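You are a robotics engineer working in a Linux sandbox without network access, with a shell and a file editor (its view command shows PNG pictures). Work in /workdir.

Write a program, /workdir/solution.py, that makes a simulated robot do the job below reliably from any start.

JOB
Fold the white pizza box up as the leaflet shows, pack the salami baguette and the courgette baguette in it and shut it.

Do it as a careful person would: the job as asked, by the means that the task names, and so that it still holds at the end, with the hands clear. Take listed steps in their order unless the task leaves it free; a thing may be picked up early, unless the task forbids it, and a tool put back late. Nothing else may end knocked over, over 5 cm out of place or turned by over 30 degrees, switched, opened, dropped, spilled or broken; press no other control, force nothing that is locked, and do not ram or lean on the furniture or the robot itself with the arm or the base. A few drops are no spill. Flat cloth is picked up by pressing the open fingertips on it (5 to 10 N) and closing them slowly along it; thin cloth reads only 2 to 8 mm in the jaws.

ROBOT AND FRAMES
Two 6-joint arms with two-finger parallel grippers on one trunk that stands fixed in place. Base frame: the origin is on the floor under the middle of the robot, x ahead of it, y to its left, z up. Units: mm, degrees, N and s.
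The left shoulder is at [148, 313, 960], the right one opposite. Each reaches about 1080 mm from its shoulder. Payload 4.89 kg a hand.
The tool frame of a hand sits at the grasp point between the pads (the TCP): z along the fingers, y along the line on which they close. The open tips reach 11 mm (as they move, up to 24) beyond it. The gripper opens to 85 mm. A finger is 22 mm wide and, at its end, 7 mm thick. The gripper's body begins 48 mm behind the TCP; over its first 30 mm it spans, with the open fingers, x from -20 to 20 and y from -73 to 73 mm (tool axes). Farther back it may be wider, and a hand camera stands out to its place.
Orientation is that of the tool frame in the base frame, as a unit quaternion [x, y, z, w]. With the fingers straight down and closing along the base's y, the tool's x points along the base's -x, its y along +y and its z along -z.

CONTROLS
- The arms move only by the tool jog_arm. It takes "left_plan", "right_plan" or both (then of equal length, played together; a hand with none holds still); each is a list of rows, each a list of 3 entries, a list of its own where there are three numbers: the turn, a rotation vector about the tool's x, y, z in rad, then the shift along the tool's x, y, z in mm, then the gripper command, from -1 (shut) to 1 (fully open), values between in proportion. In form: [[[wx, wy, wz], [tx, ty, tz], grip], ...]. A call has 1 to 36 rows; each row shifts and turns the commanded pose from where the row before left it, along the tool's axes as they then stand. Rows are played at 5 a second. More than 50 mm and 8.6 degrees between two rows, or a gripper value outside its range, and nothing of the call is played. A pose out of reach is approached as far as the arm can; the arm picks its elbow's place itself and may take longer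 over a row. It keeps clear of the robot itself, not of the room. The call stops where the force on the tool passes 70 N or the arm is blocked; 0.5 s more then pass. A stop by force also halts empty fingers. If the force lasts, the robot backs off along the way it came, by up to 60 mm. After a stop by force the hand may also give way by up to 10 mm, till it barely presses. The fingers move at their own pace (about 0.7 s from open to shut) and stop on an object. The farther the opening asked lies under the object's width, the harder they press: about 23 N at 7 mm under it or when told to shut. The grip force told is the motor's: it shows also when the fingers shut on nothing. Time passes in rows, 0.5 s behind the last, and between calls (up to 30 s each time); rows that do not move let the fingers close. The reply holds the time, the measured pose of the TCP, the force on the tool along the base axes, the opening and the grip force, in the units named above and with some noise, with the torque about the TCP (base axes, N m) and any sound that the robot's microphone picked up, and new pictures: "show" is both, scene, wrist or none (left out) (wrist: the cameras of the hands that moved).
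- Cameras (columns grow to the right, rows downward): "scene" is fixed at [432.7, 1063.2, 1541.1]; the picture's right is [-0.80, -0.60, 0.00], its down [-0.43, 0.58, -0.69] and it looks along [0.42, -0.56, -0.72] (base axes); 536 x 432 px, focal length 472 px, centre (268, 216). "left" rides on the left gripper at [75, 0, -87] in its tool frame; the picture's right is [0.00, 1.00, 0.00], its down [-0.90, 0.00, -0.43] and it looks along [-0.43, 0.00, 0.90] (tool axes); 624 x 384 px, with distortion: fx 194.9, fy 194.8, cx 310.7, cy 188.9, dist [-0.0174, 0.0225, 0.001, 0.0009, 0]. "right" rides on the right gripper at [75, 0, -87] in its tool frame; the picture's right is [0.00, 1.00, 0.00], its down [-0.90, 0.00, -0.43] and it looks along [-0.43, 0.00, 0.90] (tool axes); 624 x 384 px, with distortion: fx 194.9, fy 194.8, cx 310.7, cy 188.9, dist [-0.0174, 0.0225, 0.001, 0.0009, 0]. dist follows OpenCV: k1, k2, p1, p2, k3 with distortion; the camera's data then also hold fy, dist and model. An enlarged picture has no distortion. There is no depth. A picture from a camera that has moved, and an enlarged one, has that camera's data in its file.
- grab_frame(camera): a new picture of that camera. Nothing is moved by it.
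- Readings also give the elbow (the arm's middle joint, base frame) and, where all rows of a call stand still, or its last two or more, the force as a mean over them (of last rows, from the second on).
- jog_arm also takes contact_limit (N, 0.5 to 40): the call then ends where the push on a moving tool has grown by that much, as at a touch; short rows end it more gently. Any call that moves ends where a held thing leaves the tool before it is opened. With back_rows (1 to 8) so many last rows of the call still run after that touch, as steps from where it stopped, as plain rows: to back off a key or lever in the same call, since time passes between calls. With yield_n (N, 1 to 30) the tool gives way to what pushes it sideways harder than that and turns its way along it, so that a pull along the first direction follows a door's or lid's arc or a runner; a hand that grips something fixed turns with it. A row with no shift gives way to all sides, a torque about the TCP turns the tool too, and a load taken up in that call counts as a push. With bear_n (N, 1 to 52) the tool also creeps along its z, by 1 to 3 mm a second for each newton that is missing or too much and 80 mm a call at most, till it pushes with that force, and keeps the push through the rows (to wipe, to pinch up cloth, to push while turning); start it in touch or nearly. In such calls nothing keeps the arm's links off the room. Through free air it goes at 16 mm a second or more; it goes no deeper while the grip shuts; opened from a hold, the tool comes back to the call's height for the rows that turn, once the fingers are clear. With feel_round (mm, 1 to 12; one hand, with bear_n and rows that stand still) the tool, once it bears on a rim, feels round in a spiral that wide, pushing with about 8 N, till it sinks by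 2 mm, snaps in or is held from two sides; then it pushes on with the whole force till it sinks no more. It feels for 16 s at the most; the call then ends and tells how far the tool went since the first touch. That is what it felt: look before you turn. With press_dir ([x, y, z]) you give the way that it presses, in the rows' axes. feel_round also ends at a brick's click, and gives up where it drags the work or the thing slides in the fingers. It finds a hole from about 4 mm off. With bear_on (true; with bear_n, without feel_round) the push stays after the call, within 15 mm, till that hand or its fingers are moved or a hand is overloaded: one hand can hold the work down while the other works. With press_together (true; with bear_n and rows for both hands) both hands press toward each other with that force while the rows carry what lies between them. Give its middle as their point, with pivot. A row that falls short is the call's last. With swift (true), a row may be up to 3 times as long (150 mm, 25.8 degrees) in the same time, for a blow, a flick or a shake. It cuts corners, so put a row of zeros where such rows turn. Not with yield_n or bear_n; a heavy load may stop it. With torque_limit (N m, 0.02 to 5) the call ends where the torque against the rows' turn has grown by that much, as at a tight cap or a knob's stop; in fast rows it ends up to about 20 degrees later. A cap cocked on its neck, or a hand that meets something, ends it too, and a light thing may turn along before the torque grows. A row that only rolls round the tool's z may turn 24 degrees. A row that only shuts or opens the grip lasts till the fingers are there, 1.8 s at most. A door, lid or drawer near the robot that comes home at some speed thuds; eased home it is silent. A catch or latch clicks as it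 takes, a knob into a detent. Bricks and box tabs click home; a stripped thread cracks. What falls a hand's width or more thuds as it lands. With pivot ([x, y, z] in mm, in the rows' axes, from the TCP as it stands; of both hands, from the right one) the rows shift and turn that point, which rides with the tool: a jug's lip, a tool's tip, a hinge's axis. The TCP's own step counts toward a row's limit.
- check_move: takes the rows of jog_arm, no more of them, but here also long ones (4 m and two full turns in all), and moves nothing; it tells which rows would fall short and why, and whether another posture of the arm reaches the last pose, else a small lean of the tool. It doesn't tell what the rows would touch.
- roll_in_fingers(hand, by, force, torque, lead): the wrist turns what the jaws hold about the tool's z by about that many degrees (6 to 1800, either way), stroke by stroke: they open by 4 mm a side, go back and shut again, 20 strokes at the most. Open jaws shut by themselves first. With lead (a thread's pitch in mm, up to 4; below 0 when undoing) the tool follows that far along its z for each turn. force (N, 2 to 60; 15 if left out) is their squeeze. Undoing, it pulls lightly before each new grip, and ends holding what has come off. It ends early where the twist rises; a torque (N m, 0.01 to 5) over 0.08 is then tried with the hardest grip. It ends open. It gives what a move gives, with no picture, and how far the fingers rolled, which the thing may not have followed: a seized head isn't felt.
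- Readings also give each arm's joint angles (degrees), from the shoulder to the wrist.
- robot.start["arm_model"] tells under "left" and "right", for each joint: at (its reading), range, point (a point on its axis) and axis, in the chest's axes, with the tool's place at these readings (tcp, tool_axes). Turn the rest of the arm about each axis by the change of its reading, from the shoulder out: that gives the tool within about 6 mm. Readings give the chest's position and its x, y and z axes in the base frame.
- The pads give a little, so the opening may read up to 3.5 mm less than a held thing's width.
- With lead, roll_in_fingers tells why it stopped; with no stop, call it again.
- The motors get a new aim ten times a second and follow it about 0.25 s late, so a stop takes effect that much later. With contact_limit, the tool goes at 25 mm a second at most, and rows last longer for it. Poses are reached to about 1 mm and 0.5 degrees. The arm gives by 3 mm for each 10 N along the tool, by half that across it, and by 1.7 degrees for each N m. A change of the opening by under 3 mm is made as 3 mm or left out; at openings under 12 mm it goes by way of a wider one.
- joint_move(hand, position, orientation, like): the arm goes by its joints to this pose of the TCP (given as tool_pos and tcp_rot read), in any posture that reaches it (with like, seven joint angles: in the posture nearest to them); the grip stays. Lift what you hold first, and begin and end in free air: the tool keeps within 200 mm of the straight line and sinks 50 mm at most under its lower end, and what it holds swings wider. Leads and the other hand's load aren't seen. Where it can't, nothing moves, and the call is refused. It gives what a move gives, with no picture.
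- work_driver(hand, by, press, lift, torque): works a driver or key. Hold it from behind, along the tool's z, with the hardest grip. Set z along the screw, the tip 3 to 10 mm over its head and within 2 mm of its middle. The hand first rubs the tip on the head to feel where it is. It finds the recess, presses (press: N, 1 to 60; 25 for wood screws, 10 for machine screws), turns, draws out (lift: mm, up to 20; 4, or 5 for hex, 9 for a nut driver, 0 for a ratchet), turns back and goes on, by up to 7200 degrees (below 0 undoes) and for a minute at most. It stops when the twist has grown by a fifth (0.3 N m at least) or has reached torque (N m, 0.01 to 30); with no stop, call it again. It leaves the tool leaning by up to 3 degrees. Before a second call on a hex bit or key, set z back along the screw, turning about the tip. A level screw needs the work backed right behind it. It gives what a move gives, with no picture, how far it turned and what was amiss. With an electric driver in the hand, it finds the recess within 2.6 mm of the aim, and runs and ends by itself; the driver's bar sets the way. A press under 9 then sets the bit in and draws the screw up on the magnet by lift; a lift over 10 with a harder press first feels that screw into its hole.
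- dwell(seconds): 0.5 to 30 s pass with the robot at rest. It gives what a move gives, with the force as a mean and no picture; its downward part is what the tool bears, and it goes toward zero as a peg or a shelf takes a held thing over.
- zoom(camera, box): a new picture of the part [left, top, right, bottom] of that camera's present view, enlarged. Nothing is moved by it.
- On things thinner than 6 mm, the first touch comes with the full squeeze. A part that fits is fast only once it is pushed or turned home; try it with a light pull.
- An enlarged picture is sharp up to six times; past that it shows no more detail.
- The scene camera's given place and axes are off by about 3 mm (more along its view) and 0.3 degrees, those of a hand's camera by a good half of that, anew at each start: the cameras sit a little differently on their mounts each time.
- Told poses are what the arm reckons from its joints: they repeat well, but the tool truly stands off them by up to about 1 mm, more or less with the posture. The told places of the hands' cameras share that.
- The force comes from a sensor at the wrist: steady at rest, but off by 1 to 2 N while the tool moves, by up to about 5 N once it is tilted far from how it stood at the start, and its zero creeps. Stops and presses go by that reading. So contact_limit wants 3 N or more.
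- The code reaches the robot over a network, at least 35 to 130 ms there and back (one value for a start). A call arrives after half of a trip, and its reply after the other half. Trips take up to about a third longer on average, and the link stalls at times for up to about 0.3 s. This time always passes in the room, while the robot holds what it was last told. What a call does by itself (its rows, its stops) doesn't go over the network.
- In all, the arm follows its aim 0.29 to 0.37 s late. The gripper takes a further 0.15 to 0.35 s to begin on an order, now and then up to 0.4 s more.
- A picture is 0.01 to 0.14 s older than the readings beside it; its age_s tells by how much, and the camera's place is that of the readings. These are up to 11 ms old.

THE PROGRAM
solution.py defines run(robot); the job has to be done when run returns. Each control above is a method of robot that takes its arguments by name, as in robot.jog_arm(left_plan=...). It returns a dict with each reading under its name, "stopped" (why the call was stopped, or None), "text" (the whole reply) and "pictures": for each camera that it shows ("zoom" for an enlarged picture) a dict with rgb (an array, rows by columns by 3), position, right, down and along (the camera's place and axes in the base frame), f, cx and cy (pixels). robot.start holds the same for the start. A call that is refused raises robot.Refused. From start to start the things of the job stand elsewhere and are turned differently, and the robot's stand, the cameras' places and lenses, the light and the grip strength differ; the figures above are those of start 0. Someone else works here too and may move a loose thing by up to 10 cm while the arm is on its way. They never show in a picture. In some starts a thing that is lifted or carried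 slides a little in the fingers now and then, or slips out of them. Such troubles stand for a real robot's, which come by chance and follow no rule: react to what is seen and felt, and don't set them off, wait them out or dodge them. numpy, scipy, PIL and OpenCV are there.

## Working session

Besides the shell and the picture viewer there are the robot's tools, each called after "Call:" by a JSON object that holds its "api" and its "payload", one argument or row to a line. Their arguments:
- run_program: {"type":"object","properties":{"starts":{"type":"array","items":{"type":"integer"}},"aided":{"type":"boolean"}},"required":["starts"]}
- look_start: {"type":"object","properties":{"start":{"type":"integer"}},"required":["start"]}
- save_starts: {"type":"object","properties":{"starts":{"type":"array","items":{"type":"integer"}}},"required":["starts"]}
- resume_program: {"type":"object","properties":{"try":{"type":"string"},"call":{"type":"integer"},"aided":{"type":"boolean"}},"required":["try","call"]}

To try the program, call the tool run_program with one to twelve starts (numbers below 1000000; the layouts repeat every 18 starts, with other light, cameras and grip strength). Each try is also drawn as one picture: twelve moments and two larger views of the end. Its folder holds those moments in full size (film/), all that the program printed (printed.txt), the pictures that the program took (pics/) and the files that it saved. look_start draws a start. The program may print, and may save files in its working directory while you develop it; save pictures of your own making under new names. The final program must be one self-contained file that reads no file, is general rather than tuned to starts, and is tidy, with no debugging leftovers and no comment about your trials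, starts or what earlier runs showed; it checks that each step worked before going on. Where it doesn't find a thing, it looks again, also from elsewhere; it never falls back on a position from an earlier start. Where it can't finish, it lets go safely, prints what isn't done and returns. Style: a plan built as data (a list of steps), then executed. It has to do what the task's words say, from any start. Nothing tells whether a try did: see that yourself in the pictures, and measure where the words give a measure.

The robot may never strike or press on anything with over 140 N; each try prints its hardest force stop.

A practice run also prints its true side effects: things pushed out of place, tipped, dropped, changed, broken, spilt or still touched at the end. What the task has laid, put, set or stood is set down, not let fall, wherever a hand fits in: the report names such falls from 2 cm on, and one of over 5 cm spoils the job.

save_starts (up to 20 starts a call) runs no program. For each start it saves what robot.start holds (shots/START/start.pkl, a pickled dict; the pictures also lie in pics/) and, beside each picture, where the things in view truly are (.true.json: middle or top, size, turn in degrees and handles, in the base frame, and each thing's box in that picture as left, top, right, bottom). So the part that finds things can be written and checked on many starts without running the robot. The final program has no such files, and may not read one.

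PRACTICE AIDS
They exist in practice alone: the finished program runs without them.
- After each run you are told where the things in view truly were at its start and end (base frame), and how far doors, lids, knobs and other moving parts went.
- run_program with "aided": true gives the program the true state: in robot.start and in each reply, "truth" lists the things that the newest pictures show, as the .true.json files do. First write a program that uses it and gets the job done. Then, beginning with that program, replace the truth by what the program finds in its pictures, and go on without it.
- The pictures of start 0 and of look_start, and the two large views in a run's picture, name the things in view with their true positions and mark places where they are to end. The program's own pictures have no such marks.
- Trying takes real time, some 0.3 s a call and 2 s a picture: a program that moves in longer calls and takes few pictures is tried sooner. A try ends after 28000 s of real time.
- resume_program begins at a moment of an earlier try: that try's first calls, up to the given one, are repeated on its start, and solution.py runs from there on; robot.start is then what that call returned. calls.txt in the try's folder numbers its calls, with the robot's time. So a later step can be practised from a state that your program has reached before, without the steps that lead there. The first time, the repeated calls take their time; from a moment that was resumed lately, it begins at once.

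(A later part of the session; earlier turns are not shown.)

Call:
{"api": "resume_program", "payload": {
  "try": "030_start15",
  "call": 194,
  "aided": true
}}

```text
start 15: the program ran to its end; ended at 721 s after 81 calls; force stops 0; side effects: none; picture: runs/033_start15/film.png
truly, at the start (base frame, mm): white pizza box middle [757.0, 511.0, 741.0], turned -10.0 degrees; salami baguette middle [891.0, 214.0, 763.0], turned 115.0 degrees; white pizza box inside top [757.0, 513.0, 743.0], turned -10.0 degrees; courgette baguette middle [804.0, 182.0, 763.0], turned 107.0 degrees; white pizza box left side middle [643.0, 531.0, 741.0], turned to 0.0 degrees (shut 90.0, open 0.0); white pizza box left front ear middle [622.0, 411.0, 741.0], turned to -0.0 degrees (shut 90.0, open 0.0); white pizza box left back ear middle [664.0, 650.0, 741.0], turned to 0.0 degrees (shut 90.0, open 0.0); white pizza box front wall middle [736.0, 392.0, 741.0], turned to -0.0 degrees (shut 90.0, open 0.0); white pizza box back wall middle [778.0, 630.0, 741.0], turned to -0.0 degrees (shut 90.0, open 0.0); white pizza box wall top middle [731.0, 365.0, 741.0], turned to -0.0 degrees (shut 90.0, open 0.0); white pizza box left lid wing middle [694.0, 766.0, 741.0], turned to 0.0 degrees (shut 90.0, open 0.0); white pizza box inner wall middle [727.0, 339.0, 741.0], turned to 0.0 degrees (shut 90.0, open 0.0); white pizza box lid middle [798.0, 744.0, 741.0], turned to 0.0 degrees (shut 90.0, open 0.0)
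truly, at the end (base frame, mm): white pizza box middle [714.0, 475.0, 741.0], turned -1.0 degrees; salami baguette middle [891.0, 214.0, 763.0], turned 115.0 degrees; white pizza box inside top [714.0, 477.0, 743.0], turned -1.0 degrees; courgette baguette middle [804.0, 182.0, 763.0], turned 107.0 degrees; white pizza box right lid wing middle [803.0, 707.0, 787.0], turned to 95.0 degrees (shut 90.0, open 0.0); white pizza box lid middle [717.0, 709.0, 768.0], turned to -1.5 degrees (shut 90.0, open 0.0); white pizza box lid flap middle [719.0, 791.0, 803.0], turned to 100.7 degrees (shut 90.0, open 0.0); white pizza box right back ear middle [780.0, 567.0, 766.0], turned to 90.1 degrees (shut 90.0, open 0.0); white pizza box back wall middle [716.0, 595.0, 747.0], turned to 12.0 degrees (shut 90.0, open 0.0); white pizza box left lid wing middle [632.0, 710.0, 787.0], turned to 94.7 degrees (shut 90.0, open 0.0); white pizza box left back ear middle [651.0, 569.0, 765.0], turned to 90.2 degrees (shut 90.0, open 0.0); white pizza box wall top middle [712.0, 381.0, 789.0], turned to 91.3 degrees (shut 90.0, open 0.0); white pizza box front wall middle [712.0, 378.0, 766.0], turned to 89.4 degrees (shut 90.0, open 0.0); white pizza box right side middle [805.0, 473.0, 766.0], turned to 89.6 degrees (shut 90.0, open 0.0); white pizza box inner wall middle [712.0, 385.0, 766.0], turned to 87.9 degrees (shut 90.0, open 0.0); white pizza box left side middle [622.0, 476.0, 766.0], turned to 90.0 degrees (shut 90.0, open 0.0)
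truly, parts that move: white pizza box left side turns from 90 (shut) to 0 (open) degrees: 0 at the start, 0 to 91.6 on the way, 90 at the end; white pizza box left front ear turns from 90 (shut) to 0 (open) degrees: -0 at the start, -0 to -0 on the way, -0 at the end; white pizza box left back ear turns from 90 (shut) to 0 (open) degrees: 0 at the start, 0 to 90.4 on the way, 90.2 at the end; white pizza box front wall turns from 90 (shut) to 0 (open) degrees: -0 at the start, -0 to 89.4 on the way, 89.4 at the end; white pizza box back wall turns from 90 (shut) to 0 (open) degrees: -0 at the start, -0 to 84.8 on the way, 12 at the end; white pizza box wall top turns from 90 (shut) to 0 (open) degrees: -0 at the start, -0 to 91.4 on the way, 91.3 at the end; white pizza box left lid wing turns from 90 (shut) to 0 (open) degrees: 0 at the start, 0 to 158.3 on the way, 94.7 at the end; white pizza box inner wall turns from 90 (shut) to 0 (open) degrees: 0 at the start, 0 to 87.9 on the way, 87.9 at the end
3.2 [([713.0, 480.0, 759.0], 15.0, 11)] BW=11 FW=89 IW=88 LBE=90 LLW=82 LS=90 L=-1 LF=143 RBE=90 RLW=82 RS=90 WT=91
 t=638.0 [639.4, 751.8, 774.7] err [-0.1, 0.2, -0.3] [0.2, 0.1, 0.0] F [0.1, -0.6, -1.4] w 3.2 33.4
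[0.23, 0.01, -0.04] [-24.6, 51.2, 0.0, 97.5, 161.9, 143.7, -16.3]
turned t=644.3 F [-1.9, 1.3, 6.3] w 3.2 [([716.0, 474.0, 759.0], 0.0, 10)] BW=12 FW=89 IW=88 LBE=90 LLW=82 LS=90 L=-2 LF=98 RBE=90 RLW=82 RS=90 WT=91
flap done t=649.5 F [0.6, 1.0, -0.8] w 20.0 [([716.0, 469.0, 741.0], 0.0, 0)] BW=18 FW=89 IW=88 LBE=90 LLW=82 LS=90 L=-2 LF=84 RBE=90 RLW=82 RS=90 WT=91
 on t=655.3 F [0.8, 1.2, 1.1] w 0.0 [([716.0, 472.0, 762.0], 0.0, 12)] BW=13 FW=89 IW=88 LBE=90 LLW=82 LS=90 L=-2 LF=83 RBE=90 RLW=82 RS=90 WT=91
 t=655.3 [716.1, 800.5, 805.2] err [0.1, -0.2, -0.5] [-0.1, -0.1, 0.2] F [0.8, 1.2, 1.1] w 0.0 29.3
 top t=669.9 F [1.7, 0.6, 2.0] w 0.0 [([716.0, 472.0, 762.0], 0.0, 12)] BW=13 FW=89 IW=88 LBE=90 LLW=82 LS=90 L=-2 LF=168 RBE=90 RLW=82 RS=90 WT=91
 t=669.9 [716.4, 755.6, 775.4] err [0.4, -0.6, 0.1] [-0.1, -0.1, 0.1] F [1.7, 0.6, 2.0] w 0.0 28.5
pressed t=674.1 F [0.8, 1.3, -0.3] w 0.0 [([716.0, 470.0, 741.0], 0.0, 0)] BW=14 FW=89 IW=88 LBE=90 LLW=82 LS=90 L=-2 LF=101 RBE=90 RLW=82 RS=90 WT=91
 on t=679.3 F [0.3, -1.2, 8.9] w 0.0 [([716.0, 473.0, 762.0], 0.0, 12)] BW=12 FW=89 IW=88 LBE=90 LLW=81 LS=90 LF=101 RBE=90 RLW=82 RS=90 WT=91
 t=679.3 [625.3, 729.8, 804.8] err [0.3, -0.2, 2.1] [0.0, -0.2, 0.1] F [0.3, -1.2, 8.9] w 0.0 29.1
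 top t=693.9 F [2.4, 2.1, 3.6] w 0.0 [([714.0, 475.0, 762.0], 0.0, 12)] BW=12 FW=89 IW=88 LBE=90 LLW=158 LS=90 LF=101 RBE=90 RLW=82 RS=90 WT=91
 t=693.9 [664.5, 730.1, 781.5] err [0.8, 0.1, -0.1] [0.0, 0.1, 0.1] F [2.4, 2.1, 3.6] w 0.0 28.8
pressed t=698.1 F [1.0, 1.2, -0.9] w 0.0 [([714.0, 472.0, 741.0], 0.0, 0)] BW=12 FW=89 IW=88 LBE=90 LLW=95 LS=90 L=-1 LF=101 RBE=90 RLW=82 RS=90 WT=91
 on t=701.9 F [2.4, -1.6, 6.5] w 0.0 [([714.0, 475.0, 761.0], 0.0, 12)] BW=12 FW=89 IW=88 LBE=90 LLW=95 LS=90 LF=101 RBE=90 RLW=80 RS=90 WT=91
 t=701.9 [804.1, 732.7, 804.9] err [1.4, -0.1, 2.2] [0.2, -0.1, 0.1] F [2.4, -1.6, 6.5] w 0.0 28.7
 top t=716.5 F [1.0, 1.7, 3.5] w 0.0 [([713.0, 477.0, 761.0], -1.0, 12)] BW=12 FW=89 IW=88 LBE=90 LLW=95 LS=90 LF=101 RBE=90 RLW=159 RS=90 WT=91
 t=716.5 [763.8, 733.1, 781.4] err [-0.2, 0.7, -0.2] [0.1, 0.1, 0.1] F [1.0, 1.7, 3.5] w 0.0 28.5
pressed t=720.7 F [1.6, 0.8, -0.8] w 0.0 [([714.0, 475.0, 741.0], -1.0, 0)] BW=12 FW=89 IW=88 LBE=90 LLW=95 LS=90 L=-2 LF=101 RBE=90 RLW=95 RS=90 WT=91
```

```bash
cd /workdir; sed -n 4,36p runs/033_start15/printed.txt | cut -c1-190 | sed 's/FW=89 IW=[0-9]* //; s/RBE=90 //; s/LBE=90 //; s/WT=[0-9]*//'
```

```text
 down t=539.3 F [1.6, 2.0, 0.8] w 47.1 [([680.0, 459.0, 742.0], 0.0, 0)] LLW=1 LS=90 RS=90 
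 t=539.3 [546.1, 734.6, 740.6] err [0.8, 0.4, 0.7] [-0.3, 0.3, -0.1] F [1.6, 2.0, 0.8] w 47.1 0.1
 gripped t=541.7 F [1.0, 1.8, 5.6] w 3.7 [([682.0, 457.0, 742.0], -2.0, 0)] LLW=37 LS=90 RS=90 
 t=541.7 [563.9, 735.3, 771.9] err [1.4, 0.3, 3.1] [0.4, 0.3, 0.7] F [1.0, 1.8, 5.6] w 3.7 33.7
up t=549.9 F [-3.1, 0.9, 0.5] w 3.2 [([683.0, 458.0, 742.0], -1.0, 1)] BW=85 LLW=40 LS=89 L=12 RS=90 
 t=549.9 [561.1, 514.5, 917.5] err [-1.4, -0.7, 2.0] [0.1, -0.5, -0.3] F [-3.1, 0.9, 0.5] w 3.2 33.8
raised t=555.8 F [1.7, 1.3, -0.1] w 29.9 [([681.0, 459.0, 742.0], -1.0, 0)] BW=32 LLW=21 LS=90 L=-1 RS=90 
 down t=558.8 F [1.6, 0.8, 0.7] w 40.0 [([681.0, 459.0, 742.0], 0.0, 0)] BW=14 LLW=20 LS=90 L=-3 RS=90 
 t=558.8 [543.8, 714.0, 785.4] err [0.5, -0.3, 0.9] [-0.3, 0.2, 0.3] F [1.6, 0.8, 0.7] w 40.0 0.0
 gripped t=561.2 F [0.7, 3.1, 0.9] w 3.7 [([682.0, 458.0, 742.0], -1.0, 0)] BW=13 LLW=42 LS=90 RS=90 
 t=561.2 [562.0, 707.5, 812.5] err [0.3, -0.2, 1.7] [0.1, -0.1, 0.0] F [0.7, 3.1, 0.9] w 3.7 33.8
 top t=574.4 F [1.6, 0.7, -1.3] w 3.2 [([679.0, 462.0, 742.0], 1.0, 0)] BW=22 LLW=140 LS=90 L=2 RS=90 
 t=574.4 [627.6, 693.1, 835.8] err [0.6, -0.6, 1.6] [0.2, -0.4, 0.2] F [1.6, 0.7, -1.3] w 3.2 33.8
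[0.06, 0.19, -0.16] [-25.2, 55.8, 0.0, 57.7, 65.4, 125.1, 93.1]
near done t=581.1 F [0.1, 0.6, -1.4] w 20.0 [([680.0, 460.0, 742.0], 0.0, 0)] BW=20 LLW=82 LS=90 L=-1 RS=90 
 down t=587.7 F [0.3, 0.7, -0.9] w 34.0 [([670.0, 450.0, 742.0], 10.0, 0)] BW=14 LLW=82 LS=90 L=-2 RS=90 
 t=587.7 [755.5, 737.5, 789.0] err [0.2, -0.5, -0.2] [-0.2, -0.3, 0.4] F [0.3, 0.7, -0.9] w 34.0 0.1
 gripped t=590.0 F [2.1, 4.2, 0.2] w 3.7 [([668.0, 450.0, 743.0], 11.0, 1)] BW=10 LLW=82 LS=92 RLW=49 RS=90 
 t=590.0 [736.2, 730.1, 814.8] err [1.2, 0.9, 1.5] [-0.4, -0.3, 0.3] F [2.1, 4.2, 0.2] w 3.7 34.2
 top t=603.4 F [0.6, -4.1, -1.0] w 3.7 [([672.0, 450.0, 743.0], 9.0, 1)] BW=19 LLW=82 LS=90 L=2 RLW=139 RS=90 
 t=603.4 [679.1, 701.1, 840.4] err [-0.1, -1.6, -0.2] [-0.5, 0.0, -0.5] F [0.6, -4.1, -1.0] w 3.7 34.3
[-0.34, 0.0, 0.57] [-39.2, 43.6, 0.0, 120.0, 219.6, 80.7, 53.8]
far done t=610.1 F [0.5, 1.1, -1.5] w 20.0 [([670.0, 450.0, 742.0], 10.0, 0)] BW=18 LLW=82 LS=90 L=-1 RLW=82 RS=90 
 down t=616.6 F [1.8, 1.2, 0.0] w 38.4 [([670.0, 450.0, 742.0], 10.0, 0)] BW=12 LLW=82 LS=90 L=-2 RLW=82 RS=90 
 t=616.6 [605.9, 817.3, 796.6] err [0.5, 0.7, 0.0] [-0.3, 0.4, 0.0] F [1.8, 1.2, 0.0] w 38.4 0.0
 gripped t=619.0 F [1.7, 9.1, 1.4] w 2.8 [([671.0, 448.0, 742.0], 10.0, 0)] BW=10 LLW=82 LS=90 L=-2 LF=53 RLW=82 RS=90 
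 t=619.0 [609.6, 794.5, 821.7] err [-0.2, 3.1, 1.6] [-0.9, 0.1, 0.1] F [1.7, 9.1, 1.4] w 2.8 34.2
turned t=624.8 F [1.2, 1.6, 0.0] w 3.2 [([716.0, 463.0, 743.0], 15.0, 1)] BW=10 LLW=82 LS=90 L=-2 LF=50 RLW=82 
 top t=638.0 F [0.1, -0.6, -1.4] w 3.2 [([713.0, 480.0, 759.0], 15.0, 11)] BW=11 LLW=82 LS=90 L=-1 LF=143 RLW=82 RS=90 
 t=638.0 [639.4, 751.8, 774.7] err [-0.1, 0.2, -0.3] [0.2, 0.1, 0.0] F [0.1, -0.6, -1.4] w 3.2 33.4
[0.23, 0.01, -0.04] [-24.6, 51.2, 0.0, 97.5, 161.9, 143.7, -16.3]
turned t=644.3 F [-1.9, 1.3, 6.3] w 3.2 [([716.0, 474.0, 759.0], 0.0, 10)] BW=12 LLW=82 LS=90 L=-2 LF=98 RLW=82 RS=90 
flap done t=649.5 F [0.6, 1.0, -0.8] w 20.0 [([716.0, 469.0, 741.0], 0.0, 0)] BW=18 LLW=82 LS=90 L=-2 LF=84 RLW=82 RS=90 
```

```bash
cd /workdir; ls; ls dev; wc -l dev/*.py; cat dev/lib0.py
```

```text
dev
pics
runs
shots
solution.py
start0
e1.py
e10.py
e11.py
e12.py
e13.py
e14.py
e15.py
e16.py
e17.py
e18.py
e19.py
e2.py
e20.py
e21.py
e22.py
e23.py
e24.py
e25.py
e3.py
e4.py
e5.py
e6.py
e7.py
e8.py
e9.py
gshow.py
kin.py
lib0.py
maps.py
ops.py
rect.py
   15 dev/e1.py
   10 dev/e10.py
   16 dev/e11.py
   20 dev/e12.py
   21 dev/e13.py
   20 dev/e14.py
    8 dev/e15.py
    6 dev/e16.py
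   10 dev/e17.py
    6 dev/e18.py
    6 dev/e19.py
   22 dev/e2.py
    6 dev/e20.py
   13 dev/e21.py
   21 dev/e22.py
   15 dev/e23.py
   22 dev/e24.py
   30 dev/e25.py
   20 dev/e3.py
   20 dev/e4.py
   31 dev/e5.py
   23 dev/e6.py
   22 dev/e7.py
   10 dev/e8.py
   14 dev/e9.py
   15 dev/gshow.py
   54 dev/kin.py
  119 dev/lib0.py
   18 dev/maps.py
  300 dev/ops.py
   40 dev/rect.py
  953 total
import numpy as np, json, pickle, time
from PIL import Image
from scipy.spatial.transform import Rotation as Rot

def rot(axis,deg):
    a=np.asarray(axis,float); return Rot.from_rotvec(a/np.linalg.norm(a)*np.radians(deg)).as_matrix()
X,Y,Z=np.eye(3)
DOWN=np.diag([-1.,1,-1])
def T(R=np.eye(3),p=(0,0,0)):
    M=np.eye(4); M[:3,:3]=R; M[:3,3]=p; return M
class Bot:
    def __init__(s,robot):
        s.r=robot; s.last=dict(robot.start); s.truth={}; s.note(robot.start)
        if 'left_tool_pos' not in s.last: s.note(robot.dwell(seconds=.5))
        s.grip={h:s.last[h+'_grip_width'] for h in('left','right')}
        s.cmd={h:s.pose(h) for h in('left','right')}
    def note(s,r):
        if 'left_tool_pos' in r or 'right_tool_pos' in r: s.last={**s.last,**r}
        for t in r.get('truth',[]) or []: s.truth[t['name'].replace('white pizza box ','')]=t
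        return r
    def pose(s,h='left'):
        return T(Rot.from_quat(s.last[h+'_tcp_rot']).as_matrix(),s.last[h+'_tool_pos'])
    def path(s,h,way,step,turn):
        cur=s.cmd[h]; g0=s.grip[h]; out=[]
        for w in way:
            M,g=w[:2]
            if M is None: M=cur
            if g is None: g=g0
            st=w[2] if len(w)>2 else step
            rv=Rot.from_matrix(cur[:3,:3].T@M[:3,:3]).as_rotvec(); d=M[:3,3]-cur[:3,3]
            n=max(1,int(np.ceil(max(np.linalg.norm(d)/st,np.degrees(np.linalg.norm(rv))/turn)-1e-6)))
            for i in range(1,n+1):
                out.append((T(cur[:3,:3]@Rot.from_rotvec(rv*i/n).as_matrix(),cur[:3,3]+d*i/n),g0+(g-g0)*i/n))
            cur=M; g0=g
        return out
    def rows(s,h,path):
        cur=s.cmd[h]; out=[]
        for M,g in path:
            D=np.linalg.inv(cur)@M; cur=M
            out.append([Rot.from_matrix(D[:3,:3]).as_rotvec().tolist(),D[:3,3].tolist(),float(np.clip(g/42.5-1,-1,1))])
        return out
    def go(s,way,h='left',step=40,turn=7.5,**kw):
        P=s.path(h,way,step,turn)
        while P:
            c,P=P[:36],P[36:]
            r=s.note(s.r.jog_arm(**{h+'_plan':s.rows(h,c)},**kw))
            s.cmd[h],s.grip[h]=c[-1]
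            if r['stopped'] or 'bear_n' in kw or 'yield_n' in kw: s.cmd[h]=s.pose(h)
            if r['stopped']:
                print('STOPPED',r['stopped'][:90])
                if 'held thing' in r['stopped']:
                    k=int(r['stopped'].split('row ')[1].split()[0]); P=c[k-1:]+P; continue
                break
            if np.linalg.norm(s.pose(h)[:3,3]-s.cmd[h][:3,3])>32: print("SHORT",s.err(h),s.last[h+"_joint angles"]); s.cmd[h]=s.pose(h); break
            for k in r:
                if 'sound' in k or 'reach' in k or 'heard' in k: print('NOTE',k,r[k])
        return r
    def err(s,h='left'):
        D=np.linalg.inv(s.cmd[h])@s.pose(h)
        return np.round(s.pose(h)[:3,3]-s.cmd[h][:3,3],1).tolist(),np.round(np.degrees(Rot.from_matrix(D[:3,:3]).as_rotvec()),1).tolist()
    def show(s,tag='',h='left'):
        L=s.last
        print(tag,'t=%.1f'%L['clock'],L[h+'_tool_pos'],'err',*s.err(h),'F',L[h+'_ft_force'],'w',L[h+'_grip_width'],L[h+'_gripper_force'])
    def force(s,h='left',t=1):
        return np.array(s.note(s.r.dwell(seconds=t))[h+'_mean force'])
def lean(az,tilt,roll=0):
    """fingers point towards azimuth az, tilted from the vertical; roll 0: closing direction level, camera underneath"""
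    return rot(Z,az)@rot(Y,-tilt)@DOWN@rot(Z,roll)
def at(R,p,off):
    return T(R,np.asarray(p,float)-R@np.asarray(off,float))
def up(M,d): return T(p=[0,0,d])@M
def tip(w):
    return 11+np.sqrt(57.5**2-(37-(85.2-w)/2)**2)-44.0
def boxframe(b):
    t=b.truth['white pizza box']
    c=np.array(t['centre'],float); c[2]=740
    ds=[]
    for n,sg in (('left side',(0,1)),('right side',(0,-1)),('front wall',(-1,0)),('back wall',(1,0))):
        if n in b.truth: 
            a=b.truth[n]['axis']; ds.append((np.degrees(np.arctan2(a[1],a[0])-np.arctan2(sg[1],sg[0]))-t['yaw']+180)%360-180)
    return T(rot(Z,t['yaw']+np.clip(np.mean(ds),-.5,.5)),c)
def about(p,axis,deg):
    R=rot(axis,deg); p=np.asarray(p,float)
    return T(R,p-R@p)
def state(b,tag=''):
    r=b.note(b.r.grab_frame(camera='scene'))
    bb=[t for t in r['truth'] if t['name']=='white pizza box']
    ab=lambda n:''.join(w[0] for w in n.replace('white pizza box ','').split()).upper()
    L=b.last
    print(tag,'t=%.1f'%L['clock'],'F',L['left_ft_force'],'w',L['left_grip_width'],[(t['centre'],t['yaw'],t['tilt']) for t in bb],' '.join('%s=%.0f'%(ab(t['name']),t['now']) for t in sorted(r['truth'],key=lambda t:t['name']) if 'now' in t and abs(t['now'])>.6))
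    return r
def flapframe(B,origin,out):
    out=np.asarray(out,float)
    return B@T(np.stack([out,np.cross(Z,out),Z],1),origin)
def scis(F,phi,w,u,z,v=0,sg=1,ref='K'):
    """ref point at (u,z): K outer edge of inner fingertip, I its inner edge, O inner edge of outer fingertip"""
    c,s=np.cos(np.radians(phi)),np.sin(np.radians(phi))
    eo=np.array([c,0,s]); ez=np.array([s,0,-c]); ey=sg*eo
    R=np.stack([np.cross(ey,ez),ey,ez],1)
    off={'K':-w/2-7,'I':-w/2,'O':w/2,'C':0,'P':w/2+7}[ref]
    return F@T(R,np.array([u,v,z])-off*eo-tip(w)*ez)
SHOTS=[]
def snap(b,h='left',box=(225,190,400,300),tag=''):
    import cv2
    im=b.note(b.r.zoom(camera=h,box=list(box)))['pictures']['zoom']['rgb']
    im=cv2.resize(im,(400,int(400*im.shape[0]/im.shape[1])),interpolation=cv2.INTER_AREA)
    im=np.ascontiguousarray(np.pad(im[:320],((0,max(0,320-len(im))),(0,0),(0,0))))
    cv2.putText(im,tag,(4,14),0,.5,(255,0,0),1)
    SHOTS.append(im)
    ims=SHOTS+[0*im]*(-len(SHOTS)%4)
    Image.fromarray(np.vstack([np.hstack(ims[i:i+4]) for i in range(0,len(ims),4)])).save('shots.png')
def snap_scene(b,P,r=150,tag=''):
    sc=b.r.start['pictures'].get('scene') if 'scene' in b.r.start.get('pictures',{}) else None
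    if sc is None:
        if not hasattr(b,'sc'): b.sc=b.r.grab_frame(camera='scene')['pictures']['scene']
        sc=b.sc
    c=np.asarray(P,float)[:3]-sc['position']; z=c@sc['along']
    u=sc['cx']+sc['f']*(c@sc['right'])/z; v=sc['cy']+sc['f']*(c@sc['down'])/z; k=sc['f']*r/z
    snap(b,'scene',[int(max(0,u-k)),int(max(0,v-.8*k)),int(min(536,u+k)),int(min(432,v+.8*k))],tag)
```

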